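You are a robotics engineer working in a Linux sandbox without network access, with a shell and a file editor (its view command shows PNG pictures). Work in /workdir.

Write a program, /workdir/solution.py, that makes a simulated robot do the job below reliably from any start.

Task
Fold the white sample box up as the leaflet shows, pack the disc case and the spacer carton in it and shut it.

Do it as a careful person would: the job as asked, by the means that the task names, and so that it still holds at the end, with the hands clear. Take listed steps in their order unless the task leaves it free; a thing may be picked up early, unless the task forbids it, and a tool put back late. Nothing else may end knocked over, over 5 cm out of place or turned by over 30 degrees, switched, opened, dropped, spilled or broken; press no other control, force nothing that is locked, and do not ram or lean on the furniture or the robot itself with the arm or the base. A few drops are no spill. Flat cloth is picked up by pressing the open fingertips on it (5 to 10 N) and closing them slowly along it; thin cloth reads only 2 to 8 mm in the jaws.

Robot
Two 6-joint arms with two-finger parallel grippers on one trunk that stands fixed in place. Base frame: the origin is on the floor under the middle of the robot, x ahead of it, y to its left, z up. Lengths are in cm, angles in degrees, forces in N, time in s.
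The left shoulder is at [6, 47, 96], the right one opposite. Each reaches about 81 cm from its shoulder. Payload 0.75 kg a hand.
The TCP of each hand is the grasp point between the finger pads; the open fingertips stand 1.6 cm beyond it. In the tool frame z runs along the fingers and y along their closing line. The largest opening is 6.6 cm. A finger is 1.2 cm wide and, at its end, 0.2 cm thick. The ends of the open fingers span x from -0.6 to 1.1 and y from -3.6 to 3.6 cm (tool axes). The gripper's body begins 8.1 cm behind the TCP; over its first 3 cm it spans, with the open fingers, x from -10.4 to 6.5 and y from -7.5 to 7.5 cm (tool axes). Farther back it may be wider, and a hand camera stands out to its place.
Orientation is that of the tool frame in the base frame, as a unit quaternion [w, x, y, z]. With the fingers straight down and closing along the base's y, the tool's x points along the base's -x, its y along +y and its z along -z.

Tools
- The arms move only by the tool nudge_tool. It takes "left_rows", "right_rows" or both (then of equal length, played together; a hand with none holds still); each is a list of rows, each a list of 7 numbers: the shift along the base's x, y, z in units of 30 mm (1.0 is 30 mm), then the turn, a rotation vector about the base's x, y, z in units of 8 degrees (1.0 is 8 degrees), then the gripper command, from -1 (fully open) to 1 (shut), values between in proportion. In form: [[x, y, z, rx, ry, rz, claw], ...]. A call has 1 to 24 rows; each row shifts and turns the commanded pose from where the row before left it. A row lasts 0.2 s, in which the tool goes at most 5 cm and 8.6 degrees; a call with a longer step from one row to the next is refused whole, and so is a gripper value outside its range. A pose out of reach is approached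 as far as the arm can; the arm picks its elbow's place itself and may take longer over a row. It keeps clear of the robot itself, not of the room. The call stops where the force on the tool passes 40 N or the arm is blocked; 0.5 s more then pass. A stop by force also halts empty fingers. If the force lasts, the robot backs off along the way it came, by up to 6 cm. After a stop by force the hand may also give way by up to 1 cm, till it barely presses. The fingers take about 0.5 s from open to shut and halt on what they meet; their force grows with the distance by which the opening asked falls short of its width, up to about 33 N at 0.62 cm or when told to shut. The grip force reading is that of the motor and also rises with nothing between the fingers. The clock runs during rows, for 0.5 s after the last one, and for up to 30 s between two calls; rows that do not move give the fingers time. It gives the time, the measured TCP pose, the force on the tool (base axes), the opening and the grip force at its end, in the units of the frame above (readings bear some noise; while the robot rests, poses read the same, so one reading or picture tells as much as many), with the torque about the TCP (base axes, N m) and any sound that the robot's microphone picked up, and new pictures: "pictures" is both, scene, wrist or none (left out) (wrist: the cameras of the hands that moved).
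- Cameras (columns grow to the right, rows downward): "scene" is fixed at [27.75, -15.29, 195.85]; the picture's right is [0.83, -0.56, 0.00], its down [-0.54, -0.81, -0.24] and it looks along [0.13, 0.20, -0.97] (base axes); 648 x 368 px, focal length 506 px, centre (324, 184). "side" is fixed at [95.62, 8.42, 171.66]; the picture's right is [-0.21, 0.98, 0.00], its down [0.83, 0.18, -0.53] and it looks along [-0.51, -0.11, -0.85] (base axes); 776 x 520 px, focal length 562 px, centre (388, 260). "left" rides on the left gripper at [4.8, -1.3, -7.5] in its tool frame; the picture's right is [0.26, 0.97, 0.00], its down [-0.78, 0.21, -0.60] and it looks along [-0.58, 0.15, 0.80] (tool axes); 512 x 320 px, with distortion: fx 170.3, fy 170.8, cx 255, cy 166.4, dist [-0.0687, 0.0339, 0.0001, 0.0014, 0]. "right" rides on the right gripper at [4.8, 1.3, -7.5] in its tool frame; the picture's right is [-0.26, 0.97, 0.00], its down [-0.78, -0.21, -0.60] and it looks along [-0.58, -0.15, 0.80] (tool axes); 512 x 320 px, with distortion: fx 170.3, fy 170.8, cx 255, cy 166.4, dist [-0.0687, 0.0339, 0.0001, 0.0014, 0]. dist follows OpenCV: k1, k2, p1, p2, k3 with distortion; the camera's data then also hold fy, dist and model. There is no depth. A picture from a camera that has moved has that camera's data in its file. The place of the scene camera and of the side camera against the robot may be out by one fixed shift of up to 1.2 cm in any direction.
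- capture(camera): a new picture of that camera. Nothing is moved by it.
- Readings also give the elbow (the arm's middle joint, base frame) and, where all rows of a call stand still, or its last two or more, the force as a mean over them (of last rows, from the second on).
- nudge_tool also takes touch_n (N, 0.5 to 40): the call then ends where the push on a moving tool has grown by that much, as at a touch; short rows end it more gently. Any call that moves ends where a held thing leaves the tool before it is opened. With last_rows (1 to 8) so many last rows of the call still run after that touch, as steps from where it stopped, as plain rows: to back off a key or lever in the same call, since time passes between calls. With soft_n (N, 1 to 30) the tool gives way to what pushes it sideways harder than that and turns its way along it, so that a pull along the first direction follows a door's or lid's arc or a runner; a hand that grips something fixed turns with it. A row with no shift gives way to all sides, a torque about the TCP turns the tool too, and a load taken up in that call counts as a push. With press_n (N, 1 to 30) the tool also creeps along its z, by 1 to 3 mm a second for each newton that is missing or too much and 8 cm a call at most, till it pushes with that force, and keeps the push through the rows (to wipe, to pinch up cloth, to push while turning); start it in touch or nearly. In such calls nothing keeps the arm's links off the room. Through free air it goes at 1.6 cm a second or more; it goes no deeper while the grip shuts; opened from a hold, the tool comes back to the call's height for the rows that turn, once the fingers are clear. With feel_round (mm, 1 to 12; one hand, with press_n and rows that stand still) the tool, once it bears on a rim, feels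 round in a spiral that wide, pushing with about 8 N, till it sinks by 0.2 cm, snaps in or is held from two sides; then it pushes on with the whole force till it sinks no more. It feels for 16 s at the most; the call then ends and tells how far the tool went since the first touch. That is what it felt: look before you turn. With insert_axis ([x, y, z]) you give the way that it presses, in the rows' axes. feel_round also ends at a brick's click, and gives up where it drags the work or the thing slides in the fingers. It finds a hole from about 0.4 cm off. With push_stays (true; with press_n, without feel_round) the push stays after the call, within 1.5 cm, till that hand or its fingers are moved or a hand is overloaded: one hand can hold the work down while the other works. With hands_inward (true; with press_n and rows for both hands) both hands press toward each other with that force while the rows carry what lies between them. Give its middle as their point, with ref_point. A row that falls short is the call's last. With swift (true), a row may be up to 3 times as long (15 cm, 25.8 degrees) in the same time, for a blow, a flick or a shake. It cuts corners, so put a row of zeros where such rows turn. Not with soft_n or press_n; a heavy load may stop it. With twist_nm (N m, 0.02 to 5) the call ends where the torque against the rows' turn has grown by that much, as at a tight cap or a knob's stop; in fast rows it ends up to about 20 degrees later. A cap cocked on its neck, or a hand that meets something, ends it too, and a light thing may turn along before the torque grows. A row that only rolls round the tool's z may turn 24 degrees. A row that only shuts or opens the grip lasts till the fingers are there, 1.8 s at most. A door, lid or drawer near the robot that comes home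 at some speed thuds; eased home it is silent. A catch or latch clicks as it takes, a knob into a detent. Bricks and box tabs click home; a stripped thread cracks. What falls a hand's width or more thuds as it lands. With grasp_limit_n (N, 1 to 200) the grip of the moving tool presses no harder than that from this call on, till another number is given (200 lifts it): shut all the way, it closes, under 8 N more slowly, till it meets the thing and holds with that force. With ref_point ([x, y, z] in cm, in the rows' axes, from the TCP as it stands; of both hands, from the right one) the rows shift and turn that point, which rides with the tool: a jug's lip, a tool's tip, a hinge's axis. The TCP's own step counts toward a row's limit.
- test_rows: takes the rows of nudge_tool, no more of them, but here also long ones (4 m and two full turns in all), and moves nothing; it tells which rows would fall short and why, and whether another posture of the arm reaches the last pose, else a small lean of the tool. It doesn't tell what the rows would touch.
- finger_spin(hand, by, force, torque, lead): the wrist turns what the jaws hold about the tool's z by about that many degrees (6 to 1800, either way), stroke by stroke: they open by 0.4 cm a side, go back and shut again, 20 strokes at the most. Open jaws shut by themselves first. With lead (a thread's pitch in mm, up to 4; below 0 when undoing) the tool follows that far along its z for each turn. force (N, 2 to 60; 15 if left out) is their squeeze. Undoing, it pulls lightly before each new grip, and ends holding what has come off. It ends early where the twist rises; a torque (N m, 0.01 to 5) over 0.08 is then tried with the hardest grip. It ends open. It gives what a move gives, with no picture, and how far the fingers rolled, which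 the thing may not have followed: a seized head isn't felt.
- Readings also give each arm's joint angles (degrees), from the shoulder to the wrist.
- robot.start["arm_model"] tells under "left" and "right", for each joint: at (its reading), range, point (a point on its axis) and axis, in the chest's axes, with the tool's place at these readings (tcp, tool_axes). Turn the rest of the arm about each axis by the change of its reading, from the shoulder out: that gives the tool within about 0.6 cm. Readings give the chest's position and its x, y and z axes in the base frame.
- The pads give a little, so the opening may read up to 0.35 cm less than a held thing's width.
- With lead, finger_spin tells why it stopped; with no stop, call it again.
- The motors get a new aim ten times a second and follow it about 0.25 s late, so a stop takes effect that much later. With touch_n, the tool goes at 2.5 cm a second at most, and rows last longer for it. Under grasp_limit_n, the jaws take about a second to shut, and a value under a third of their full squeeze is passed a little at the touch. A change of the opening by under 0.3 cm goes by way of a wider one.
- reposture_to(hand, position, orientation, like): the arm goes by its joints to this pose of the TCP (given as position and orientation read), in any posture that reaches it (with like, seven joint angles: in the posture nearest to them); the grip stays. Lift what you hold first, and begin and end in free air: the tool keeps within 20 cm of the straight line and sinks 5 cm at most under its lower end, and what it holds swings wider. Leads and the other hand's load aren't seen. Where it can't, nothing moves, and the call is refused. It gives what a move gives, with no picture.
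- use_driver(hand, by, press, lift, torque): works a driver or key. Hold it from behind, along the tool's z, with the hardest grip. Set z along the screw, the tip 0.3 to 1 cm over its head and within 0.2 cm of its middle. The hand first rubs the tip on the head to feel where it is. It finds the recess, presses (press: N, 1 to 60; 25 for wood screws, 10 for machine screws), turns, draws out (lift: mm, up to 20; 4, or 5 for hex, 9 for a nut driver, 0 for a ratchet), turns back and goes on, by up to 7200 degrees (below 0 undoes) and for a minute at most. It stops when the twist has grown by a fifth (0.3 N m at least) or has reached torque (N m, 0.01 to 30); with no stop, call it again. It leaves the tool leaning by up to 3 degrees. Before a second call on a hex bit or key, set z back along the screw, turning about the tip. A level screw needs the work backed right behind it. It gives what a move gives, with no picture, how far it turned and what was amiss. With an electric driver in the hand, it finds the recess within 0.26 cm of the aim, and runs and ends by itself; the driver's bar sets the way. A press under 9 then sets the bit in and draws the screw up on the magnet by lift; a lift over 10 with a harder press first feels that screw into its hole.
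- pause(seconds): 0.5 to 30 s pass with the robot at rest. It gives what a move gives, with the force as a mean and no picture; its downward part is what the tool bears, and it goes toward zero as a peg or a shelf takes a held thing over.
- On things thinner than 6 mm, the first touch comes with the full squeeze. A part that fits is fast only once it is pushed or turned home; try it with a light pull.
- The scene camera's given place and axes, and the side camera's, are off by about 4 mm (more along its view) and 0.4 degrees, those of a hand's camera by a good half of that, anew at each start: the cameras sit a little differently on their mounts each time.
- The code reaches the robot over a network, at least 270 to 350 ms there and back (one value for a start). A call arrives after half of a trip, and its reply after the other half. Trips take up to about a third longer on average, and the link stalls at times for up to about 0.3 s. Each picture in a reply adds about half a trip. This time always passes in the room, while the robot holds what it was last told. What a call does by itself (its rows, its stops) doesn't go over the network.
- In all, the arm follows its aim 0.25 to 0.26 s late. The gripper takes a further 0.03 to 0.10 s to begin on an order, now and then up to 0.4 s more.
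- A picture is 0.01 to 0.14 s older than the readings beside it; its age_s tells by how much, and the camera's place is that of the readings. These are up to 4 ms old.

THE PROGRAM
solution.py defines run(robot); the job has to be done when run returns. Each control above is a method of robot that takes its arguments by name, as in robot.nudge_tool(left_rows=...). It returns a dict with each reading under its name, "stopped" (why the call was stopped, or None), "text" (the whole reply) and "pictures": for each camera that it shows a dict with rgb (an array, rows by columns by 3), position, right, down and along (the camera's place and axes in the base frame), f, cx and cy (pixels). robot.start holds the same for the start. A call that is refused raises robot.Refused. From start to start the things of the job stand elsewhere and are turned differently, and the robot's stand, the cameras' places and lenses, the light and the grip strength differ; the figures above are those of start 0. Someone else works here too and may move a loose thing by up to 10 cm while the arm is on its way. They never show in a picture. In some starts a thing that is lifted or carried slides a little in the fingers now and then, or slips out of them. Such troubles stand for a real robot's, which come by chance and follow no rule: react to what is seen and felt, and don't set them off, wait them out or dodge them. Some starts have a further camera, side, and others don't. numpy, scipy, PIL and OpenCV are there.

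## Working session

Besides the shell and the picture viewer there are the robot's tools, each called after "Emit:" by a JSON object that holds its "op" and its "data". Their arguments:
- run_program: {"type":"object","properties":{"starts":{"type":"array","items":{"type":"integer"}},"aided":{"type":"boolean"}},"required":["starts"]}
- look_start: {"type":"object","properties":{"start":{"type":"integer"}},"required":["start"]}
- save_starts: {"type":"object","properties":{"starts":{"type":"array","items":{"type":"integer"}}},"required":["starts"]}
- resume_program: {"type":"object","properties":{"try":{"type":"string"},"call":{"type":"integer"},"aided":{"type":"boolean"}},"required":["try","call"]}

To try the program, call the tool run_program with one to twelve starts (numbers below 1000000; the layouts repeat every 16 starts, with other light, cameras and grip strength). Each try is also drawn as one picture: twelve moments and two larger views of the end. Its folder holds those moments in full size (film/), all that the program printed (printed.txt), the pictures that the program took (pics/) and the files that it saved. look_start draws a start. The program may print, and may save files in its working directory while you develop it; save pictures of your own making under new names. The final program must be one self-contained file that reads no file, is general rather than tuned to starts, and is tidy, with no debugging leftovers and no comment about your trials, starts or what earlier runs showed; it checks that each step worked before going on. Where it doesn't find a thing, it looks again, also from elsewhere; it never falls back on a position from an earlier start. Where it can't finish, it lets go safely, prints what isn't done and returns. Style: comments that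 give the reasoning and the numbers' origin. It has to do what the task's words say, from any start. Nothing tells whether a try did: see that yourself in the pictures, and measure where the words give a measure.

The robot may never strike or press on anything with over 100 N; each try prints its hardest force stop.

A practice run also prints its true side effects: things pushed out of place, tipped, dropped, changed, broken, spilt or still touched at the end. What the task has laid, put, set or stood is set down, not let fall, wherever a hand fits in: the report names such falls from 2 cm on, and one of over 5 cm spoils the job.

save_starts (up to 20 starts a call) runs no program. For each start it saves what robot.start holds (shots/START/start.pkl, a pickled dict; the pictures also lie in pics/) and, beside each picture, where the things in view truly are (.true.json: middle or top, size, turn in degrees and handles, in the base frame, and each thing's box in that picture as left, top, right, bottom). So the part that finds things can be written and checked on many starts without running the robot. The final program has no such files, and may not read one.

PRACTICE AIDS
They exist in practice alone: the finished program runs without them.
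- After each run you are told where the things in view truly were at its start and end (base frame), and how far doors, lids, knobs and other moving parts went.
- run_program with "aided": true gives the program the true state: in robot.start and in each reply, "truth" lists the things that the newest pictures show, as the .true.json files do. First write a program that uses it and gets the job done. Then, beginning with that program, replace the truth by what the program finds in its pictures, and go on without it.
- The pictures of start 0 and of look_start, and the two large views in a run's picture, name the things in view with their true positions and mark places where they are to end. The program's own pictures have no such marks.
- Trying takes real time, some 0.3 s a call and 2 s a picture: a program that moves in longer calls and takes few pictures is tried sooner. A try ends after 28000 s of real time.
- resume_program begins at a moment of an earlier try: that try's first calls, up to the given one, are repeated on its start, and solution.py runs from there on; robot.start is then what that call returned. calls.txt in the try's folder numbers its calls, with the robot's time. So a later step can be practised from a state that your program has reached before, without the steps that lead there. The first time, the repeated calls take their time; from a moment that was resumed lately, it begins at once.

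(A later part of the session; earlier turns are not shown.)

```bash
cd /workdir; cat src/h_find.py src/j_pack.py
```

```text
# ---------------------------------------------------------------- finding the things

def tints(view):
    """Maps of a picture, 1 where it is clearly so: wood, white board (wood: -1), blue, yellow."""
    smooth = cv2.GaussianBlur(view.rgb, (0, 0), 0.6)
    r, g, b = np.moveaxis(smooth / smooth[view.blue >= np.percentile(view.blue, 98)].mean(0), -1, 0)
    warm = (r - b) / (r + b + 0.2)      # the table's top has 0.25 to 0.35, a beige floor 0.12
    wood = ((warm - 0.13) / 0.07).clip(0, 1)
    return {"wood": wood, "white": (1 - wood) * ((b - 0.42) / 0.15).clip(0, 1) * (view.dark == 0) - wood,
            "blue": ((b - r) / (r + b + 0.4) / 0.1 - 0.35).clip(0, 1),
            "yellow": ((2 * g - r - b) / (r + g + b + 0.5) / 0.07 - 0.3).clip(0, 1)}


def places_round(middle, reach, step):
    steps = np.arange(-reach, reach + step / 2, step)
    return np.stack(np.meshgrid(middle[0] + steps, middle[1] + steps, TABLE), -1).reshape(-1, 3)


def matches(view, image, rim, ring, places, yaws, step):
    """Places on the table and yaws at which the points rim lie on the most of an image and the
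    points ring on the least, best first, each with the difference of the two means."""
    points, weights = np.vstack([rim, ring]), np.r_[np.ones(len(rim)) / len(rim), -np.ones(len(ring)) / len(ring)]

    def scores(places, yaws, order):
        grids = (view.pixels(places[:, None] + points @ rot(EZ, yaw).T) for yaw in yaws)
        return np.array([view.sample(image, uv, order) * view.shows(uv, 0) @ weights for uv in grids])

    coarse = scores(places, yaws, 0)
    while True:
        j, i = np.unravel_index(coarse.argmax(), coarse.shape)
        c, yaw = places[i], yaws[j]
        coarse[np.ix_(np.abs(wrap(yaws - yaw)) < 30, np.linalg.norm(places - c, axis=1) < 4 * step)] = -2
        for part in (2, 4, 8):
            near, turns = places_round(c, 3 * step / part, step / part), yaw + (yaws[1] - yaws[0]) / part * np.arange(-3, 4)
            fine = scores(near, turns, 1)
            j, i = np.unravel_index(fine.argmax(), fine.shape)
            c, yaw = near[i], turns[j]
        yield c, yaw, fine.max()


def border(half, spacing):
    """Points along a rectangle round the origin."""
    x, y = (np.linspace(-h, h, int(2 * h / spacing) + 2) for h in half[:2])
    return np.array([(a, b, 0) for a in x for b in y[[0, -1]]] + [(a, b, 0) for a in x[[0, -1]] for b in y[1:-1]])


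class Item:
    """A block to be packed: its size, its colour, its spot on the box's floor, its axes and middle."""

    def __init__(self, name, size, tint, spot):
        self.name, self.size, self.tint, self.spot = name, vec(*size), tint, vec(0, spot, CARD)
        self.R, self.c = np.eye(3), None

    def corners(self):
        return (np.mgrid[-1:2:2, -1:2:2, -1:2:2].reshape(3, -1).T * self.size / 2) @ self.R.T + self.c

    def yaw(self):
        return np.degrees(np.arctan2(self.R[1, 0], self.R[0, 0]))

    def ground(self):
        """Level axes along it, and the point under its middle."""
        return rot(EZ, self.yaw()), self.c - self.size[2] / 2 * EZ

    def spot_in(self, view, places, step):
        """Finds it lying flat by the coloured rim of its top."""
        top = self.size[2] * EZ
        image = cv2.dilate(tints(view)[self.tint], np.ones((2, 2)))
        c, yaw, score = next(matches(view, image, border(self.size / 2 - 0.3, 1.2) + top, border(self.size / 2 + 1.8, 2) + top,
                                     places, np.arange(0, 180, 8), step))
        self.score = score
        if score > 0.33:
            self.R, self.c = rot(EZ, yaw), c + top / 2
        return score > 0.33

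    def silhouette(self, eye):
        """Points along its outline as seen from eye, and the outline's direction at each."""
        side = (eye - self.c) @ self.R
        rows = []
        for k, i, j in ((0, 1, 2), (1, 2, 0), (2, 0, 1)):
            for a in (1, -1):
                for b in (1, -1):
                    if (a * side[i] > self.size[i] / 2) != (b * side[j] > self.size[j] / 2):
                        e = self.R.T * self.size[:, None] / 2
                        rows += [(self.c + a * e[i] + b * e[j] + s * e[k], self.R[:, k])
                                 for s in np.linspace(-0.85, 0.85, int(self.size[k] / 0.4))]
        return np.array(rows).transpose(1, 0, 2)

    def fit(self, view, spread):
        """Fits its outline to a close picture; spread is how far it may be off, in cm along and in
        radians about the base's axes. Returns the share of the outline that was found."""
        image, start, z = cv2.GaussianBlur(tints(view)[self.tint], (0, 0), 0.8), (self.R, self.c), np.zeros(6)
        for radius in (24, 18, 12, 8, 5, 3, 2.5):
            X, along = self.silhouette(view.p)
            uv = view.pixels(X)
            normal = (view.pixels(X + 0.05 * along) - uv)[:, ::-1] * [1, -1]
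            normal *= (np.sign(((uv - view.pixels(self.c)) * normal).sum(1)) / (np.linalg.norm(normal, axis=1) + 1e-9))[:, None]
            offsets = np.arange(-radius, radius + 0.1, 0.5)
            grid = uv[:, None] + normal[:, None] * offsets[:, None]
            clear = view.shows(grid, 5) & (view.sample(view.dark, grid + 4 * normal[:, None], 0) == 0)
            slope = -np.gradient(view.sample(image, grid), 0.5, axis=1) * clear
            miss, found = offsets[(slope * np.exp(-0.3 * (offsets / radius) ** 2)).argmax(1)], slope.max(1) > 0.1
            g = np.stack([((view.pixels(X + 0.01 * e) - uv) * normal).sum(1) / 0.01 for e in np.eye(3)], 1)
            A, step = np.hstack([g, cross(X - self.c, g)]) * spread, np.zeros(6)
            for _ in range(5):
                weight = 0.2 * found / (1 + ((miss - A @ step) / (radius / 3)) ** 2)
                step = np.linalg.solve(A.T @ (A * weight[:, None]) + np.eye(6), A.T @ (weight * miss) - z)
            z = z + step
            self.R, self.c = turn((z * spread)[3:]) @ start[0], start[1] + (z * spread)[:3]
        found &= np.abs(miss - A @ step) < 1.5
        share = found.sum() / max(30, clear[:, len(offsets) // 2].sum())
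        self.last = uv, found, z
        if share < 0.5:
            self.R, self.c = start
        return share


def make_items():
    """Side by side across the box, they leave room for the fingers, the wings and the tuck."""
    return [Item("disc case", (12.8, 5.4, 2.3), "blue", 3.5), Item("spacer carton", (11.5, 5.0, 2.2), "yellow", -3.0)]


class Finder(Planner):
    """Finds the table, the box, the leaflet and the items."""

    def __init__(self, robot):
        super().__init__(robot)
        self.items = make_items()
        self.loose = list(self.items)       # those that are not yet packed
        self.leaflet_score = 0

    def on_table(self, step, beyond):
        places = places_round((50, 5), 65, step)
        return places[self.table.distance(places) < beyond]

    def spot_table(self, view):
        """The top is what the wood spans. Where something light lies beyond an edge, a wall stands."""
        places, maps = places_round((50, 5), 75, 0.5), tints(view)
        uv = view.pixels(places)
        wood = ((view.sample(maps["wood"], uv) > 0.6) & view.shows(uv)).reshape(301, 301).astype(np.uint8)
        _, labels, stats, _ = cv2.connectedComponentsWithStats(cv2.morphologyEx(wood, cv2.MORPH_OPEN, np.ones((5, 5))))
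        seen = places[(labels.ravel() > 0) & (stats[labels.ravel(), 4] > 400), :2]      # patches of over 100 cm^2
        if len(seen) < 4000:
            return False
        corners = cv2.approxPolyDP(cv2.convexHull(seen.astype(np.float32)), 0.8, True)[:, 0]
        corners, planes = np.c_[corners, np.full(len(corners), TABLE)], []
        for i, (a, b) in enumerate(zip(corners, np.roll(corners, -1, 0))):
            out = unit(cross(b - a, EZ))
            if out[0] > -0.95 or a[0] > 23:     # else it only passes out of sight, under the platform
                planes.append((*out, out @ a))
            wall, uv = Solid([(*-out, -out @ a)]), view.pixels(np.linspace(a, b, 20) + 8 * out)
            if ((view.sample(maps["white"], uv) > 0.5) & view.shows(uv)).mean() > 0.5 and np.linalg.norm(b - a) > 20:
                if min(wall.distance(arm.shoulder) for arm in self.arms.values()) > 8:
                    self.solids["wall %d" % i] = wall
        self.table = Solid(planes)
        return True

    def spot_box(self, view, places, yaws):
        """Finds the box, folded as it is believed to be, by its white shape against the wood."""
        tracker = self.tracker
        (B, c), before = tracker.box(), (tracker.x, tracker.P)
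        eye = (view.p - c) @ B
        grid = np.mgrid[-24:25:2, -28:45:2, 0:1][..., 0].transpose(1, 2, 0).astype(float)
        shape = (first_hit(fold(tracker.angles()), eye, grid.reshape(-1, 3))[0] >= 0).reshape(grid.shape[:2])
        found = matches(view, tints(view)["white"], grid[shape & ~binary_erosion(shape)],
                        grid[binary_dilation(shape) & ~shape], places, yaws, 2)
        most, best = 0, before
        for _, (c, yaw, _) in zip(range(8), found):
            tracker.x, tracker.P = (a.copy() for a in before)
            tracker.put(rot(EZ, yaw), c)
            tracker.disturb(1.5, 4)
            share, count = tracker.update(view)
            if share > 0.7 and count > 80 and share * count > most:
                most, best = share * count, (tracker.x, tracker.P)
            if share > 0.85 and count > 150:
                break
        tracker.x, tracker.P = best
        tracker.publish()
        return most > 0

    def spot_leaflet(self, view):
        """The leaflet is a sheet of 42 by 29.7 cm that leans back to a height of 26.5 cm. Its upper
        part may stand against a white wall, so only the wood round its lower part counts. Seen
        whole, it scores 2."""
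        def sheet(points):
            return np.array([(x, -9.65 + 0.45 * up, 0.89 * max(up, 0)) for x, up in points])

        across = np.linspace(-19, 19, 9)
        rim = sheet([(x, up) for x in across for up in (1.5, 12, 24)] + [(x, up) for x in (-19.5, 19.5) for up in (4, 7, 10, 15)])
        ring = sheet([(x, -3) for x in across] + [(x, up) for x in (-22.5, 22.5) for up in (1, 4, 7, 10)])
        places = self.on_table(2, 6)
        places = places[cdist(places, marks(self.tracker.placed())[0][::5]).min(1) > 9]
        c, yaw, score = next(matches(view, tints(view)["white"], rim, ring, places, np.arange(0, 360, 6), 2))
        if score > max(1.25, self.leaflet_score):
            self.leaflet_score = score
            self.leaflet = c, yaw
            self.solids["leaflet"] = Solid([(1, 0, 0, 21.5), (-1, 0, 0, 21.5), (0, 1, 0, 10), (0, -0.89, 0.45, 9.2), (0, 0, 1, 27)],
                                           c, rot(EZ, yaw))
        return self.leaflet_score > 1.4

    def spot_item(self, view, item):
        found = item.spot_in(view, self.on_table(1, 2), 1)
        if found:
            self.solids[item.name] = Solid.block(item.size, item.c, item.R)
        return found

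    def views(self):
        """Pictures of the table, for as long as something is looked for: from the fixed cameras,
        again with the arms out of their way, and from the hands' cameras."""
        fixed = [camera for camera in ("scene", "side") if camera in self.robot.start["pictures"]]
        yield from map(self.picture, fixed)
        if not any(len(arm.held) for arm in self.arms.values()):
            self.park(*HANDS)
            yield from map(self.picture, fixed)
            for hand, arm in self.arms.items():
                for x, y in ((22, 10), (30, 40), (42, 20)):
                    self.travel(hand, arm.shoulder + vec(x, -y * np.sign(arm.shoulder[1]), 9), DOWN, OPEN)
                    yield self.picture(hand)
                    yield self.picture("scene")
                self.park(hand)

    def seek(self, name, spot):
        if not any(map(spot, self.views())):
            raise Failed("the %s is not to be seen" % name)

    def seek_item(self, item):
        self.seek(item.name, lambda view: self.spot_item(view, item))

    def seek_box(self):
        """Finds the box within 14 cm of where it was. Returns whether it lies elsewhere."""
        B, c = self.tracker.box()
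        yaws = np.degrees(self.tracker.x[3]) + np.arange(-48, 49, 6)
        self.seek("box", lambda view: self.spot_box(view, places_round(c, 14, 2), yaws))
        return np.linalg.norm(self.tracker.box()[1] - c) + 15 * np.linalg.norm(rotvec(B.T @ self.tracker.box()[0])) > 1.5

    def watch(self, hand):
        """A look at the box with a hand's camera. If that fits badly, the scene camera tells
        whether the box is still where it was."""
        view = self.look(hand)
        if self.fit[0] < 0.7:
            self.look("scene")
            if self.fit[0] < 0.75 and self.seek_box():
                raise Stopped("the box has moved")
        return view

    def calibrate(self, hand, count=5):
        """Looks at the blank in postures that differ widely, which tells the joints' zero errors."""
        arm, rng = self.arms[hand], self.tracker.rng
        poses = [(rng.uniform((-9, -16, 6), (9, 22, 10)), rot(EZ, rng.uniform(-180, 180)) @ DOWN @ rot(EY, rng.uniform(5, 35)))
                 for _ in range(1500)]
        role = Role([(0, pose, [(*pose, OPEN)]) for pose in poses], {})
        seen = [arm.q * [1, 1, 1, 0, 1, 0]]
        for _ in range(count):
            index = self.options(hand, role, self.tracker.box(), 1.5, ())[0]
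            if not len(index):
                break
            B, c = self.tracker.box()
            q = arm.ik(role.p[index, 0] @ B.T + c, B @ role.R[index, 0])[0]
            pick = cdist(q * [3, 3, 3, 1, 1, 0.5], np.array(seen) * [3, 3, 3, 1, 1, 0.5]).min(1).argmax() if len(seen) > 1 else 0
            seen.append(q[pick])
            self.travel(hand, *self.world(*role.settings[index[pick]])[:2], OPEN)
            with suppress(Stopped):
                self.watch(hand)
        self.park(hand)

    def survey(self):
        """Until the leaflet is found, the hands stay above its height."""
        self.solids["leaflet"] = Solid([(0, 0, 1, TABLE + 27)])
        self.park(*HANDS)
        self.seek("table", self.spot_table)
        self.seek("box", lambda view: self.spot_box(view, self.on_table(2, 8), np.arange(0, 360, 6)))
        if not any(map(self.spot_leaflet, self.views())) and not self.leaflet_score:
            raise Failed("the leaflet is not to be seen")
        for item in self.items:
            self.seek_item(item)
        for hand in HANDS:
            self.calibrate(hand)
        # The scene camera's place against the arms is known now, and with it that of all it shows.
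        view = self.look("scene")
        self.leaflet_score -= 0.15
        self.spot_table(view)
        self.spot_leaflet(view)
        for item in self.items:
            self.spot_item(view, item)

# ---------------------------------------------------------------- packing

LEANS = (0, 10, -10, 18, -18, 25, -25, 30)


class Packer(Folder):
    """The steps that fill the box and shut it."""

    def raise_back(self):
        hand, settings = self.brace("back")
        self.approach(hand, *lid_pinch(settings, 0, 5), 3.5)
        self.go(hand, lid_pinch(settings, 0), (None, None, 0), (), (), (), grasp_limit_n=14)
        self.note("pinched", hand, 0)
        if not 0.05 < self.arms[hand].gap < 0.6:
            raise Stopped("the fingers missed the %s" % settings[0])
        for totals in np.split(np.linspace(0, LID_UP, 18), 3):
            self.go(hand, *(lid_pinch(settings, total) for total in totals), step=1)
            self.note("lid", hand, totals[-1])
        self.take(self.robot.pause(seconds=3))
        self.go(hand, *(lid_pinch(settings, total) for total in np.linspace(LID_UP, 44, 7)), (None, None, 3), (), lid_pinch(settings, 44, 5), step=1.5)
        self.measure(hand, {"back": (40, 8), "lid": (2, 5)}, 0.3)
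        self.let_go(HANDS[hand == "left"])

    def grasps(self, item, hand, leans):
        """For each lean with which this hand reaches the item, the cost and the settings."""
        role, found = grasp_role(leans, {}), {}
        for index, cost, _ in zip(*self.options(hand, role, item.ground(), 0, [item.name])):
            found.setdefault(role.settings[index][0], (cost, role.settings[index]))
        return found

    def pick(self, hand, item, settings):
        arm = self.arms[hand]

        def pose(lift):
            (B, c), (p, R) = item.ground(), grasp_pose(settings, lift)
            return B @ p + c, B @ R

        self.travel(hand, *pose(4), OPEN)
        for lift in (4, 2.3):
            self.settle(hand, *pose(lift))
            self.locate(item, self.look(hand))
        self.settle(hand, *pose(2.3))
        self.move(hand, pose(0), step=0.7)
        self.note("down", hand, 0)
        self.move(hand, (None, None, item.size[1] - 1), (), (), (), (), grasp_limit_n=25)
        self.note("gripped", hand, 0)
        if abs(arm.gap - item.size[1]) > 0.5:
            raise Stopped("the fingers missed the %s" % item.name)
        p, R = arm.pose()
        arm.held = (item.corners() - p) @ R
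        del self.solids[item.name]
        self.move(hand, pose(3), step=1, carrying=True)
        self.locate(item, self.look(hand))

    def place(self, hand, item, settings):
        arm = self.arms[hand]

        def pose(lift):
            p, R = grasp_pose(settings, lift)
            return p + item.spot, R

        self.travel(hand, *self.world(*pose(6.3))[:2])
        self.sight(hand, *pose(6.3))
        self.go(hand, pose(0.7), step=1, carrying=True)
        self.go(hand, pose(0), (None, None, None, -5 * EZ), step=0.3)
        self.note("set", hand, 0)
        self.go(hand, (None, None, item.size[1] + 0.8, 0 * EZ), (), (), pose(3), pose(HOVER), step=1.2)
        arm.held = np.zeros((0, 3))
        self.locate(item, self.look(hand))

    def pack(self, item):
        options = {hand: self.grasps(item, hand, LEANS) for hand in HANDS}
        hand = min(HANDS, key=lambda h: min(options[h].values(), default=(np.inf,))[0])
        if not options[hand]:
            raise Failed("no hand reaches the %s" % item.name)
        self.roles[item.name] = [grasp_role(options[hand], self.tracker.angles(), item.spot, 6.3, [hand])]
        (hand, settings), = self.choose(item.name)
        self.pick(hand, item, options[hand][settings[0]][1])
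        self.place(hand, item, settings)

    def shut(self):
        """One hand steadies the box while the other one swings the lid over until the tuck stands on
        the front wall. The first hand then pushes the tuck off the wall, and the lid goes home."""
        hand, settings = self.brace("lid")
        helper = HANDS[hand == "left"]
        spot = self.arms[helper].target()
        B, c = self.tracker.box()
        x, R = ((spot[0] - c) @ B)[0], B.T @ spot[1]
        angles = self.tracker.angles()
        total = angles["back"] + angles["lid"]

        def tucking(y, z=6.5):
            return vec(x, y - 0.48 * abs(R[1, 0]), z), R, 0.0

        self.approach(hand, *lid_push(settings, total, 2.5))
        self.go(hand, *(lid_push(settings, t) for t in np.arange(total, 143, 3)), lid_push(settings, 143), step=1.2)
        self.note("over", hand, 143)
        self.go(helper, (None, None, None, 0 * EZ), tucking(-9, 7.2), tucking(-11.5, 7.2), step=1)
        self.go(hand, *(lid_push(settings, t) for t in (148, 153, 158, 162)), step=0.6)
        self.note("hover", hand, 162)
        self.go(helper, tucking(-9.8, 7.2), step=0.5)
        self.settle(helper, within=0.2)
        self.note("near", helper, 162)
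        self.push(helper, [tucking(y, 7.2) for y in (-8.6, -8, -7.5, -7.5)], 5)
        self.go(hand, lid_push(settings, 165), step=0.3)
        self.note("down", hand, 165)
        self.push(helper, [tucking(-7.7, 6.6)], 5)
        self.go(hand, lid_push(settings, 168.5), step=0.3)
        self.note("in", hand, 168.5)
        self.go(helper, (*tucking(-11.5, 6.8), 0 * EZ), step=1)
        self.note("left", hand, 168.5)
        self.go(hand, lid_push(settings, 180), (None, None, None, -10 * EZ), (), step=0.4)
        self.note("pressed", hand, 0)
        self.let_go(helper)
        self.let_go(hand)
        self.measure(hand, {"back": (90, 2), "lid": (90, 8)}, 0.6)
```

```bash
cd /workdir; cat src/d_vision.py; cat dev/devlib.py dev/common.py dev/e.py dev/head.py dev/build.sh dev/t17.py dev/t14.py
```

```text
# ---------------------------------------------------------------- seeing

class View:
    """One picture with its camera's data; R and p are the camera's axes and place."""

    def __init__(self, name, picture):
        self.name = name
        self.rgb = np.asarray(picture["rgb"], np.float32)
        self.given = np.array([picture[k] for k in ("right", "down", "along")], float).T, vec(*picture["position"])
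        self.R, self.p = self.given
        self.focal = vec(picture["f"], picture.get("fy", picture["f"]))
        self.centre = vec(picture["cx"], picture["cy"])
        self.dist = picture.get("dist", np.zeros(5))
        # Blue sets white board off best against brown wood. The robot is nearly black.
        blue = cv2.GaussianBlur(self.rgb[..., 2], (0, 0), 0.7)
        self.white = np.percentile(blue, 95)
        self.blue = blue
        smooth = cv2.GaussianBlur(self.rgb, (0, 0), 1)
        dark = smooth.max(2) + 1.5 * (smooth[..., 0] - smooth[..., 2]).clip(0) < 0.36 * self.white
        self.dark = cv2.dilate(dark.astype(np.uint8), np.ones((5, 5)))
        if name not in HANDS:       # the platform's top may shine
            corners = self.pixels(np.mgrid[0:20:2j, -55:55:2j, 85:91:2j].reshape(3, -1).T)
            cv2.fillConvexPoly(self.dark, cv2.convexHull(corners.astype(np.int32)), 1)

    def pixels(self, points):
        local = (points - self.p) @ self.R
        x, y = (np.clip(local[..., i] / np.maximum(local[..., 2], 0.1), -3, 3) for i in (0, 1))
        k1, k2, p1, p2, k3 = self.dist
        r2 = x * x + y * y
        s = 1 + r2 * (k1 + r2 * (k2 + r2 * k3))
        bent = x * s + 2 * p1 * x * y + p2 * (r2 + 2 * x * x), y * s + p1 * (r2 + 2 * y * y) + 2 * p2 * x * y
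        return np.stack(bent, -1) * self.focal + self.centre

    def shows(self, uv, margin=3):
        return (uv > margin).all(-1) & (uv < vec(*self.rgb.shape[1::-1]) - 1 - margin).all(-1)

    def sample(self, image, uv, order=1):
        return map_coordinates(image, [uv[..., 1], uv[..., 0]], order=order, mode="nearest")


def make_finger_outline():
    """Points on the open fingers' outline near their tips, as the hand's camera sees it: place
    (from the point between the tips), direction of the edge, and a point inside that finger."""
    rows = []
    for s in (1, -1):
        for start, way in (((0.48, 3.54, 0), (0.44, 0.78, -2)), ((0.48, 3.3, 0), (-0.8, 0, 0)),
                           ((-0.48, 3.3, 0), (-0.87, 0.22, -2.5))):
            start, way = vec(*start) * [1, s, 1], vec(*way) * [1, s, 1]
            rows += [(start + k * way, unit(way), vec(0, 3.7 * s, -1)) for k in np.linspace(0.2, 1, 7)]
    return np.array(rows).transpose(1, 0, 2)


FINGER_OUTLINE = make_finger_outline()


class Tracker:
    """A Kalman filter over the box, its hinges, the arms' joint errors and the cameras' mounts.

    It is fed with the distances between the edges of the modelled box and those in a picture.
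    """

    STEP = 0.5      # px between the samples across an edge

    def __init__(self, arms):
        self.arms = arms
        degree = np.radians(1)
        self.play = vec(0.15, 0.15, 0.2, 0.5, 0.5, 0.6) * degree
        spreads = {"box": vec(1, 1, 0.3, 3 * degree), "hinges": np.full(len(HINGES), 0.2 * degree)}
        for hand in HANDS:
            spreads[hand + " zero"] = vec(1.5, 1, 1.5, 3.5, 3, 3) * degree
            spreads[hand + " play"] = self.play
            spreads[hand] = np.r_[[0.25] * 3, [0.2 * degree] * 3]
        for camera in ("scene", "side"):
            spreads[camera] = np.r_[[0.7] * 3, [0.3 * degree] * 3]
        ends = np.cumsum([len(s) for s in spreads.values()])
        self.at = {name: slice(end - len(s), end) for (name, s), end in zip(spreads.items(), ends)}
        self.P = np.diag(np.concatenate(list(spreads.values())) ** 2)
        self.x = np.zeros(len(self.P))
        self.x[2] = TABLE
        self.seen_at = {hand: arms[hand].q.copy() for hand in HANDS}
        self.rng = np.random.default_rng(0)

    # -- what is believed

    def box(self):
        """Axes and origin of the box frame."""
        return turn(EZ * self.x[3]), self.x[:3].copy()

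    def angles(self):
        return dict(zip(HINGES, np.degrees(self.x[self.at["hinges"]])))

    def index(self, hinge):
        return self.at["hinges"].start + HINGES.index(hinge)

    def placed(self, angles=None):
        """For each panel, the rotation and shift from flat coordinates to the base frame."""
        B, c = self.box()
        return {name: (B @ R, B @ t + c) for name, (R, t) in fold({**self.angles(), **(angles or {})}).items()}

    def expect(self, hinge, angle, spread):
        i = self.index(hinge)
        self.P[i, :] = self.P[:, i] = 0
        self.x[i], self.P[i, i] = np.radians(angle), np.radians(spread) ** 2

    def put(self, B, c):
        self.x[:2], self.x[3] = c[:2], np.arctan2(B[1, 0], B[0, 0])

    def disturb(self, shift, spin):
        """The box may have slid by about this much."""
        self.P[[0, 1, 3], [0, 1, 3]] += vec(shift, shift, np.radians(spin)) ** 2

    def age(self, hand, least=0.0):
        """The play in the joints is taken up anew as an arm moves or is loaded."""
        q, part = self.arms[hand].q, self.at[hand + " play"]
        keep = np.exp(-np.degrees(np.linalg.norm(q - self.seen_at[hand])) / 60 - least)
        self.seen_at[hand] = q.copy()
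        self.x[part] *= keep
        self.P[part, :] *= keep
        self.P[:, part] *= keep
        self.P[part, part] += np.diag(self.play ** 2 * (1 - keep ** 2))
        self.publish()

    def publish(self):
        for hand in HANDS:
            self.arms[hand].error = self.x[self.at[hand + " zero"]] + self.x[self.at[hand + " play"]]

    # -- measuring

    def aim(self, view):
        """Puts the view's camera where it is believed to be.

        Returns the twists (turn, shift at the origin) by which each state moves the camera.
        """
        twists = np.zeros((len(self.x), 6))
        R, p = view.given
        if view.name in HANDS:
            arm = self.arms[view.name]
            p0, R0 = arm.links(arm.q)[:2]
            p1, R1, axes, points = arm.links(arm.q + arm.error)
            R, p = R1 @ R0.T @ R, p1 + R1 @ R0.T @ (p - p0)
            for part in (" zero", " play"):
                twists[self.at[view.name + part]] = np.hstack([axes, cross(points, axes)])
        mount = self.x[self.at[view.name]]
        view.R, view.p = R @ turn(mount[3:]), p + R @ mount[:3]
        twists[self.at[view.name]] = np.block([[np.zeros((3, 3)), R.T], [R.T, cross(view.p, R.T)]])
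        return twists

    def outline(self, view, placed):
        """The visible marks: place, pixel, normal in the picture, panel, px per cm across them,
        and their kind (0: white against brown, 1: against another panel, 2: a dark line)."""
        X, R = marks(placed)
        out, up = np.einsum("nij,nj->ni", R, MARK_NORMAL), R[:, :, 2]
        # The cut faces are brown, so the white ends at the rim of the face turned to the camera.
        facing = ((view.p - X) * up).sum(1)
        rim = up * (CARD / 2 * np.sign(facing))[:, None]
        X = X + rim
        uv = view.pixels(X)
        tangent = view.pixels(X + 0.05 * cross(up, out)) - uv
        normal = tangent[:, ::-1] * [1, -1] / (np.linalg.norm(tangent, axis=1)[:, None] + 1e-9)
        scale = ((view.pixels(X + 0.05 * out) - uv) * normal).sum(1) / 0.05
        normal, scale = normal * np.sign(scale)[:, None], np.abs(scale)
        line, distance = MARK_CREASE >= 0, np.linalg.norm(X - view.p, axis=1)
        flat = np.r_[True, np.abs(self.x[self.at["hinges"]]) < 0.1][MARK_CREASE]
        keep = np.flatnonzero(view.shows(uv) & ((X - view.p) @ view.R[:, 2] > 2) & (scale > 0.7)
                              & (np.abs(facing) > 0.1 * distance) & (~line | flat & (facing > 0) & (scale > 3.5)))
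        margin = out[keep] * np.minimum(2.5 / scale[keep], 1.5)[:, None]
        within, beside = ((first_hit(placed, view.p, X[keep] + s * margin)[1] - 1) * distance[keep] for s in (-0.6, 1))
        free = (within > -0.3) & (beside > np.where(line[keep], -0.3, 0.6))
        cut = ((view.pixels(X - 2 * rim) - uv) * normal).sum(1)[keep]       # px of cut face in sight
        keep, kind = keep[free], np.where(line[keep], 2, np.isfinite(beside) & (cut < 0.9))[free]
        return X[keep], uv[keep], normal[keep], MARK_PANEL[keep], scale[keep], kind

    def gradients(self, view, twists, placed, X, uv, normal, panel):
        """How far each state moves each point across its edge, in px."""
        g = np.stack([((view.pixels(X + 0.01 * e) - uv) * normal).sum(1) / 0.01 for e in np.eye(3)], 1)
        lever = np.hstack([cross(X, g), g])
        J = -lever @ twists.T
        J[:, :3] += g
        J[:, 3] += lever @ np.r_[EZ, cross(self.x[:3], EZ)]
        for name in HINGES:
            _, hinge, out, _ = PANELS[name]
            R, t = placed[name]
            axis = R @ cross(out, EZ)
            moved = np.isin(panel, [i for i, other in enumerate(NAMES) if name in chain(other)])
            J[:, self.index(name)] = moved * (lever @ np.r_[axis, cross(R @ hinge + t, axis)])
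        return J

    def profiles(self, view, uv, normal, scale, kind, radius):
        """How clearly (1: well) each mark shows at each offset across it, out to radius px."""
        offsets = np.arange(-radius - 6, radius + 6.1, self.STEP)
        grid = uv[:, None] + normal[:, None] * offsets[:, None]
        along = normal[:, None, ::-1] * [1, -1]
        shade = sum(view.sample(view.blue, grid + k * along) for k in (-1.5, 0, 1.5)) / 3
        level = cv2.dilate(shade, np.ones((1, 13))) + 0.1 * view.white
        slope = -np.gradient(shade, self.STEP, axis=1) / level
        # Against wood the board is brighter by half or more; against board only shading differs.
        strength = np.where(kind[:, None] == 0, np.maximum(slope, 0) / 0.09, np.abs(slope) / 0.04)
        for i in np.flatnonzero(kind == 2):     # a crease is 0.5 cm wide and about a tenth darker
            width = np.clip(0.17 * scale[i], 1, 3) / self.STEP
            strength[i] = np.maximum(gaussian_filter1d(shade[i], width, order=2), 0) * width ** 2 / level[i] / 0.02
        dark = (view.sample(view.dark, grid, 0) > 0) & (kind[:, None] < 2)
        strength[dark | ~view.shows(grid, 1)] = 0
        return offsets[12:-12], strength[:, 12:-12]

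    def search(self, J, offsets, strength, root, prior):
        """The shift of the state, within its uncertainty, that lays most points on edges."""
        U, size, Vt = np.linalg.svd(J @ root, full_matrices=False)
        n = max(1, min(8, int((size > 0.5 * len(J) ** 0.5).sum())))
        moves, best = U[:, :n] * size[:n], np.zeros(n)
        rows = np.arange(len(J))
        for scale in (1.3, 0.6, 0.3, 0.15):
            blur = max(1.0, 0.22 * scale * size[0] / len(J) ** 0.5) / self.STEP
            field = cv2.dilate(np.minimum(strength, 1), np.ones((1, int(blur) | 1)))
            field = cv2.GaussianBlur(field, (2 * int(2 * blur) + 1, 1), blur)
            tries = best + scale * self.rng.standard_normal((1200, n))
            tries[0] = best
            at = np.rint((tries @ moves.T - offsets[0]) / self.STEP).astype(int).clip(0, len(offsets) - 1)
            score = field[rows, at].sum(1) - 0.3 * ((tries + Vt[:n] @ prior) ** 2).sum(1)
            best = tries[score.argmax()]
        return Vt[:n].T @ best

    def find_fingers(self, view):
        """Tells where a hand's camera sits, from the outline of the open fingers in its picture."""
        arm, part = self.arms[view.name], self.at[view.name]
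        if np.trace(self.P[part, part][:3, :3]) < 0.07 ** 2:
            return
        self.aim(view)
        p, R = arm.pose()
        X, along, core = (a @ R.T for a in FINGER_OUTLINE)
        X, shift = X + p, np.zeros(3)
        image = cv2.GaussianBlur(view.rgb.max(2), (0, 0), 0.6)
        for radius in (10, 7, 4, 2.5, 2):
            uv = view.pixels(X - view.R @ shift)
            normal = (view.pixels(X - view.R @ shift + 0.05 * along) - uv)[:, ::-1] * [1, -1]
            normal *= (np.sign(((uv - view.pixels(core + p - view.R @ shift)) * normal).sum(1))
                       / np.linalg.norm(normal, axis=1))[:, None]
            offsets = np.arange(-radius, radius + 0.1, 0.25)
            slope = np.gradient(view.sample(image, uv[:, None] + normal[:, None] * offsets[:, None], 3), axis=1)
            miss, found = offsets[slope.argmax(1)], slope.max(1) > 0.02 * view.white
            J = np.stack([((view.pixels(X - view.R @ (shift + 0.01 * e)) - uv) * normal).sum(1) / 0.01 for e in np.eye(3)], 1)
            step = np.zeros(3)
            for _ in range(4):
                weight = found / (1 + ((miss - J @ step) / (radius / 5)) ** 2)
                H = J.T @ (J * weight[:, None]) + 4 * np.eye(3)
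                step = np.linalg.solve(H, J.T @ (weight * miss))
            shift += step
        if (found & (np.abs(miss - J @ step) < 0.7)).mean() > 0.8:
            rows = np.eye(len(self.x))[part][:3]
            gain = self.P @ rows.T @ np.linalg.inv(rows @ self.P @ rows.T + np.linalg.inv(H) + 0.02 ** 2 * np.eye(3))
            self.x += gain @ shift
            self.P -= gain @ rows @ self.P
            self.publish()

    def update(self, view):
        """Fits the model to a picture. Returns the share of the expected edge points that were
        found, and their number; a fit that finds too few changes nothing."""
        if view.name in HANDS:
            self.age(view.name, 0.15)
        start = self.x.copy()
        values, vectors = np.linalg.eigh(self.P)
        root = vectors * np.sqrt(np.maximum(values, 0))
        z = np.zeros(len(start))        # the change of the state, in standard deviations
        for radius in (None, None, 6, 4, 3, 2.5):
            twists, placed = self.aim(view), self.placed()
            X, uv, normal, panel, scale, kind = self.outline(view, placed)
            if len(X) < 15:
                found = np.zeros(0, bool)
                break
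            J = self.gradients(view, twists, placed, X, uv, normal, panel)
            A = J @ root
            if radius is None:
                spread = np.linalg.norm(A, axis=1).mean()
                if spread > 1.2:
                    offsets, strength = self.profiles(view, uv, normal, scale, kind, int(min(70, 4 * spread + 4)))
                    z = z + self.search(J, offsets, strength, root, z)
            else:
                offsets, strength = self.profiles(view, uv, normal, scale, kind, radius)
                rows = np.arange(len(X))
                peak = (strength * np.exp(-0.5 * (offsets / radius) ** 2)).argmax(1).clip(1, len(offsets) - 2)
                for _ in range(2):
                    peak = (peak - 1 + strength[rows[:, None], peak[:, None] + [-1, 0, 1]].argmax(1)).clip(1, len(offsets) - 2)
                a, b, c = (strength[rows, peak + k] for k in (-1, 0, 1))
                found = (b > 0.35) & (b >= a) & (b >= c) & (a > 0) & (c > 0)
                miss = offsets[peak] + self.STEP * 0.5 * (a - c) / np.minimum(a - 2 * b + c, -1e-9) * found
                step = np.zeros(len(z))
                for _ in range(5):
                    # Neighbouring points share their errors, so each counts as 1 px uncertain.
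                    weight = found * np.minimum(b, 1) * np.where(kind == 0, 1, 0.4) / (1 + ((miss - A @ step) / (radius / 4)) ** 2)
                    H = A.T @ (A * weight[:, None]) + np.eye(len(z))
                    step = np.linalg.solve(H, A.T @ (weight * miss) - z)
                z = z + step
                found &= np.abs(miss - A @ step) < 1.2
            self.x = start + root @ z
            self.publish()
        clear = view.sample(view.dark, uv, 0) == 0
        share = found.sum() / max(1, clear.sum())
        self.last = uv, found, z
        if found.sum() < 20 or share < 0.45:
            self.x = start
            self.publish()
            self.aim(view)
            return 0.0, int(found.sum())
        self.P = root @ np.linalg.solve(H, root.T)
        self.aim(view)
        return share, int(found.sum())


    def support(self, view, hinge, angle):
        """How well the edges that a hinge carries show where they would be at this angle."""
        _, uv, normal, panel, scale, kind = self.outline(view, self.placed({hinge: angle}))
        part = np.isin(panel, [i for i, name in enumerate(NAMES) if hinge in chain(name)]) & (view.sample(view.dark, uv, 0) == 0)
        if not part.any():
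            return 0.0
        offsets, strength = self.profiles(view, uv[part], normal[part], scale[part], kind[part], 3)
        return ((np.minimum(strength, 1) * np.exp(-0.5 * (offsets / 2.5) ** 2)).max(1) - 0.4).sum()

    def scan(self, view, hinge, guess, spread):
        """A fit only finds edges near where they are expected. This tries a hinge's other angles."""
        now = self.angles()[hinge]
        angles = np.r_[now, np.arange(max(guess - 5 * spread, -20), min(guess + 5 * spread, 125), 1.5)]
        scores = np.array([self.support(view, hinge, a) for a in angles]) - 0.5 * ((angles - guess) / spread) ** 2
        self.scanned = angles, scores
        if scores.max() > scores[0] + 3 and abs(angles[scores.argmax()] - now) > 3:
            self.expect(hinge, angles[scores.argmax()], 2)
            self.update(view)

# ================================================================ development only
import pickle, base64, zlib, time
np.set_printoptions(precision=2,suppress=True,linewidth=220)
TN={'front wall':'front','wall top':'top','inner wall':'inner','back wall':'back','lid flap':'tuck','left lid wing':'left wing','right lid wing':'right wing'}
def short(n):
    n=n.replace('white sample box','box').replace('box ',''); return TN.get(n,n)
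class Spy:
    """Wraps the robot: keeps truth, counts calls, logs."""
    def __init__(s,robot):
        s.robot=robot; s.start=robot.start; s.Refused=robot.Refused; s.T={}; s.n=0; s.L=[]; s.rig=None; s.note(robot.start)
    def note(s,r):
        for t in r.get('truth') or []: s.T[short(t['name'])]=t
    def __getattr__(s,name):
        f=getattr(s.robot,name)
        def g(**kw):
            r=f(**kw); s.n+=1; s.note(r)
            if name!='capture':
                extra=[x for x in r['text'].split('\n') if not x.startswith(('left_','right_','chest','t:','stops so far','right joints','left joints'))]
                if extra: print('   #%d'%s.n,' | '.join(extra)[:260])
                if s.rig: s.L.append(dict(n=s.n,name=name,r={k:v for k,v in r.items() if k not in('pictures','text','truth')},hands=[h for h in HANDS if h+'_rows' in kw or kw.get('hand')==h],
                    arms={h:dict(aim=a.aim,goal=a.goal,heading=a.heading,load=a.load,error=a.error) for h,a in s.rig.arms.items()}))
            return r
        return g
    def dump(s): pickle.dump((s.start.get('arm_model'),s.L),open('log.pkl','wb'))
    def angles(s): return {k:t['now'] for k,t in s.T.items() if 'now' in t}
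def fmt(d,lim=0.7): return ' '.join('%s=%.0f'%(''.join(w[0] for w in k.split()).upper() if ' ' in k else k,v) for k,v in d.items() if abs(v)>lim)
def W(g,*p):
    B,c=g.tracker.box(); return c+B@vec(*p)
def inbox(g,p):
    B,c=g.tracker.box(); return (p-c)@B
def rep(g,h,tag=''):
    a=g.arms[h]; B,c=g.tracker.box(); p,R=a.pose(); T=g.robot.T.get('box')
    print('#%d'%g.robot.n,tag,h[0],'tip',inbox(g,p),'miss',(p-a.target()[0])@B,'F',(a.force@B).round(1),'gap',a.gap,g.reply[h+'_grip_force'],fmt(g.robot.angles()),T and (T['centre'][:2],T['yaw'],T['tilt']))
def truth_angles(g,sd=1.):
    for k,v in g.robot.angles().items():
        if k in HINGES: g.tracker.expect(k,v,sd if abs(v)>.5 else .2)
def truth_box(g):
    T=g.robot.T['box']; g.tracker.x[:4]=[*T['centre'][:2],74,np.radians(T['yaw'])]
def draw(g,view,name):
    im=view.rgb[...,::-1].astype('u1'); im=cv2.resize(im,None,fx=2,fy=2,interpolation=cv2.INTER_CUBIC); uv,found,_=g.tracker.last
    for u,f in zip(uv,found): cv2.circle(im,(int(u[0]*2+1),int(u[1]*2+1)),1,(0,200,0) if f else (0,0,255),-1)
    cv2.imwrite(name+'.jpg',im)
def begin(robot,cls=None):
    spy=Spy(robot); cls=cls or Rig
    if 'STATE' in globals() and robot.start['t']>0:
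        d,spy.n,T=dec(pickle.loads(zlib.decompress(base64.b64decode(STATE))),{}); g=cls.__new__(cls); g.__dict__.update(d); g.robot=spy; spy.T={**T,**spy.T}; g.resumed=True; g.__dict__.setdefault('set',{}); g.__dict__.setdefault('clicks',0); g.roles=make_roles(); [(a.__dict__.setdefault('sure',True),a.__dict__.setdefault('held',np.zeros((0,3)))) for a in g.arms.values()]
    else: g=cls(spy); g.resumed=False
    spy.rig=g; return g
def save(g,name,quiet=False):
    r=g.robot; d={k:v for k,v in g.__dict__.items() if k not in('robot','roles')}; d['reply']={k:v for k,v in d['reply'].items() if k not in('pictures','truth')}
    open('state_%s.pkl'%name,'wb').write(dumps((d,r.n,r.T))); quiet or print('STATE',name,'call',r.n)
def enc(o,memo):
    if type(o).__name__ in('Arm','Tracker','Item','Solid') :
        if id(o) not in memo: memo[id(o)]=m={'__cls__':type(o).__name__}; m.update({k:enc(v,memo) for k,v in o.__dict__.items()})
        return memo[id(o)]
    if isinstance(o,dict): return {k:enc(v,memo) for k,v in o.items()}
    if isinstance(o,(list,tuple)): return type(o)(enc(v,memo) for v in o)
    return o
def dec(o,memo):
    if isinstance(o,dict) and '__cls__' in o:
        if id(o) not in memo:
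            c=globals()[o['__cls__']]; memo[id(o)]=m=c.__new__(c); m.__dict__.update({k:dec(v,memo) for k,v in o.items() if k!='__cls__'})
        return memo[id(o)]
    if isinstance(o,dict): return {k:dec(v,memo) for k,v in o.items()}
    if isinstance(o,(list,tuple)): return type(o)(dec(v,memo) for v in o)
    return o
def dumps(o): return pickle.dumps(enc(o,{}))
_look=Rig.look
def look(g,camera,*a,**k):
    arm=g.arms.get(camera); p0=arm and inbox(g,arm.pose()[0]); T=g.tracker
    v=_look(g,camera,*a,**k); draw(g,v,'v%03d%s'%(g.robot.n,camera[0]))
    if g.__dict__.get('quiet'): pass
    elif arm: print('   look#%d'%g.robot.n,camera[0],'%.2f %d'%g.fit,'moved',inbox(g,arm.pose()[0])-p0)
    else: print('   look#%d'%g.robot.n,camera,'%.2f %d'%g.fit,T.x[:3],np.degrees(T.x[3]).round(1))
    return v
Rig.look=look
def note(g,tag,h,v):
    a=g.arms[h]; B,c=g.tracker.box()
    print('   #%d %s %.1f'%(g.robot.n,tag,v),'gap %.2f g%.0f'%(a.gap,g.reply[h+'_grip_force']),'F',(a.force@B).round(0),'miss',(a.pose()[0]-a.target()[0])@B,fmt(g.robot.angles()),'box',*g.robot.T['box']['centre'][:2],g.robot.T['box']['tilt'])
Folder.note=note
USE_TRUTH=False
_measure=Folder.measure
def measure(g,hand,guesses,*a,**k):
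    _measure(g,hand,guesses,*a,**k); A=g.tracker.angles(); T=g.robot.angles(); b=g.robot.T.get('box')
    print('#%d measured'%g.robot.n,*['%s guess %.0f seen %.1f+-%.1f true %.1f;'%(n,v[0],A[n],np.degrees(g.tracker.P[g.tracker.index(n),g.tracker.index(n)]**.5),T.get(n,-99)) for n,v in guesses.items()],'fit %.2f %d'%g.fit,b and 'box off %s %.1f'%(g.tracker.x[:2]-b['centre'][:2],np.degrees(g.tracker.x[3])-b['yaw']))
    if USE_TRUTH:
        for n in HINGES:
            if n in T and abs(T[n]-A[n])>3: g.tracker.expect(n,T[n],1.5)
    save(g,str(g.robot.n),True)
Folder.measure=measure
_choose=Folder.choose
def choose(g,*roles,**k):
    r=_choose(g,*roles,**k); print('#%d chose'%g.robot.n,*[(h,s if isinstance(s,tuple) and np.isscalar(s[1]) else (s[0],-s[1][:,2],s[1][:,1]) if isinstance(s,tuple) else (-s[:,2],s[:,1])) for h,s in r]); return r
Folder.choose=choose
def report(g):
    T=g.robot.T
    if 'box' not in T: return
    print('box',g.tracker.x[:2]-T['box']['centre'][:2],'%.2f'%g.tracker.x[2],'%.1f'%wrap(np.degrees(g.tracker.x[3])-T['box']['yaw']),'leaflet %.1f'%g.leaflet_score,*([g.leaflet[0][:2]-T['leaflet']['centre'][:2],'%.0f'%wrap(g.leaflet[1]-T['leaflet']['yaw'])] if 'leaflet' in T else []),
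      *[(it.c-T[it.name]['centre']) for it in g.items if it.name in T],list(g.solids)[2:],*[np.degrees(a.error) for a in g.arms.values()])
def setup(robot,cls):
    g=begin(robot,cls); g.quiet=0
    if not g.resumed: g.survey(); report(g); save(g,'cal')
    return g

import builtins
_lines=[]
def print(*a):
    _lines.append(' '.join(map(str,a)))
def flush(n=3):
    open('out.txt','w').write('\n'.join(_lines)+'\n'); builtins.print('\n'.join(l[:200] for l in _lines[-n:]))
_travel=Planner.travel
def travel(g,h,*a,**k):
    t=time.process_time(); _travel(g,h,*a,**k)
    if g.lack>0: print('   #%d travel lack %.1f'%(g.robot.n,g.lack),h,'%.1fs'%(time.process_time()-t))
Planner.travel=travel
def run(robot):
    g=None
    try:
        g=setup(robot,Packer)
        for what,press in (('box',4),('box',9),('spacer carton',4),('spacer carton',9)):
            T=g.robot.T[what]; h='right'; a=g.arms[h]
            top=vec(*T['centre'][:2],g.tracker.x[2]+T['size'][2]); d=unit((top-a.shoulder)*[1,1,0]); R=rot(cross(d,EZ),25)@frame(-EZ,-cross(d,EZ)*-1)
            if R[2,0]>0: R=R@rot(EZ,180)
            p=top+0.2*EZ; gap=6 if what=='box' else 3
            g.travel(h,p+4*EZ,R,gap); g.settle(h); g.move(h,(p+0.7*EZ,)); g.move(h,(p,),(None,None,None,-press*EZ),step=0.4)
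            c0=vec(*g.robot.capture(camera='scene') and g.robot.T[what]['centre']); p0=a.pose()[0]; f0=a.force
            g.move(h,(p-3*d,None,None,-press*EZ-0.4*press*d),step=0.5); g.robot.capture(camera='scene')
            print(what,press,'hand',a.pose()[0]-p0,'thing',vec(*g.robot.T[what]['centre'])-c0,'F',f0,a.force)
            g.move(h,(None,None,None,0*EZ),(p-3*d+5*EZ,))
    except Failed as e: print('FAILED',e)
    finally: flush(6)
import glob,pickle,json,sys
for f in sorted(glob.glob('/workdir/src/[a-y]_*.py')): exec(compile(open(f).read(),f,'exec'))
np.set_printoptions(precision=2,suppress=True,linewidth=200)
def start(s): return pickle.load(open(f'/workdir/shots/{s}/start.pkl','rb'))
def truth(s):
    T={}
    for c in start(s)['pictures']:
        for t in json.load(open(f'/workdir/shots/{s}/pics/000_{c}.true.json'))['things']: T[t['name']]=t
    return T
def load_state(path,cls=None):
    src=open('/workdir/dev/devlib.py').read(); a=src.index('def dec('); b=src.index('def dumps'); exec(src[a:b],globals())
    d,n,T=dec(pickle.load(open(path,'rb')),{}); cls=cls or Folder; g=cls.__new__(cls); g.__dict__.update(d); g.T=T; return g
def load_view(png):
    j=json.load(open(png[:-4]+'.json')); j['rgb']=cv2.imread(png)[...,::-1]; return View(png[:-4].split('_')[-1],j)
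def drawfit(g,view,name,k=2):
    im=cv2.resize(view.rgb[...,::-1].astype('u1'),None,fx=k,fy=k,interpolation=cv2.INTER_CUBIC); uv,found,_=g.tracker.last
    for u,f in zip(uv,found): cv2.circle(im,(int((u[0]+.5)*k),int((u[1]+.5)*k)),1,(0,200,0) if f else (0,0,255),-1)
    cv2.imwrite(name,im)
#!/bin/bash
# build.sh [statefile]
cd /workdir; cat src/[a-y]_*.py dev/devlib.py dev/common.py dev/e.py > solution.py
if [ -n "$1" ]; then python -c "
import sys,zlib,base64
print('STATE=%r'%base64.b64encode(zlib.compress(open(sys.argv[1],'rb').read())).decode())" $1 >> solution.py; fi
python -c "import ast;ast.parse(open('solution.py').read())"
import sys; __name__='x'; exec(open('/workdir/dev/dry.py').read())
g=make(0); [g.solids.pop(it.name) for it in g.items]
roles=g.roles['front']
for x,y,yaw in ((42,0,0),(42,0,10),(40,2,20),(38,4,30),(35,8,35),(35,8,45),(44,-3,25)):
    box=rot(EZ,yaw),vec(x,y,74); i,c,b=g.options('right',roles[0],box,0,()); print(x,y,yaw,len(i))
    for role in roles[1:]:
        i2,c2,b2=g.options('left',role,box,0,())
        if len(i) and len(i2):
            A=np.array([between(bb[None,role.beside],b2[:,-1:]).min(1) for bb in b]); k,l=np.unravel_index(A.argmax(),A.shape)
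            D=np.linalg.norm(b[k,role.beside][:,:,None]-b2[l,-1],axis=-1)-RADII[:,None]-RADII; w=np.unravel_index(D.argmin(),D.shape)
            s=role.settings[i2[l]]; print('   ',len(i2),'apart %.1f'%A.max(),'rank',k,l,roles[0].settings[i[k]],s[0],-s[1][:,2],s[1][:,0],'balls',w[1:])
import sys; __name__='x'; exec(open('/workdir/dev/dry.py').read())
def why(g,role,hand,box=None):
    arm,(B,c)=g.arms[hand],box or g.tracker.box()
    q,elbow,reach=arm.ik(role.p@B.T+c,B@role.R)
    low=np.maximum(arm.limits[:,0]+0.12,[-9,-9,-9,-9,0.3,-9])
    J=12*np.minimum(q-low,arm.limits[:,1]-0.12-q).min(1); balls=arm_balls(role.balls@B.T+c,elbow)
    comp={'reach':(reach-.7).min(1),**{'j%d'%i:J[:,i] for i in range(6)},**{n:(s.distance(balls)-RADII).min((1,2))-.8 for n,s in g.solids.items()},'jump':2-np.abs(np.diff(q,axis=1)).max((1,2))}
    over=-g.table.distance(balls[:,:,[0,3]]).min(-1); comp['table']=np.where(role.p[:,:,2]<.5,over,99).min(-1)
    M=np.array(list(comp.values())); best=M.min(0).argsort()[::-1][:2]
    for b in best: print('  ',hand,role.settings[b] if np.isscalar(role.settings[b][1]) else '',{k:round(float(v[b]),1) for k,v in comp.items() if v[b]<1.5})
if len(sys.argv)>1:
  g=make(int(sys.argv[1]))
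  box=(rot(EZ,float(sys.argv[5])),vec(float(sys.argv[3]),float(sys.argv[4]),74)) if len(sys.argv)>3 else None
  for step in sys.argv[2].split(','):
    for role in g.roles[step]:
        print(step,len(role.cost))
        for h in HANDS: why(g,role,h,box)
```

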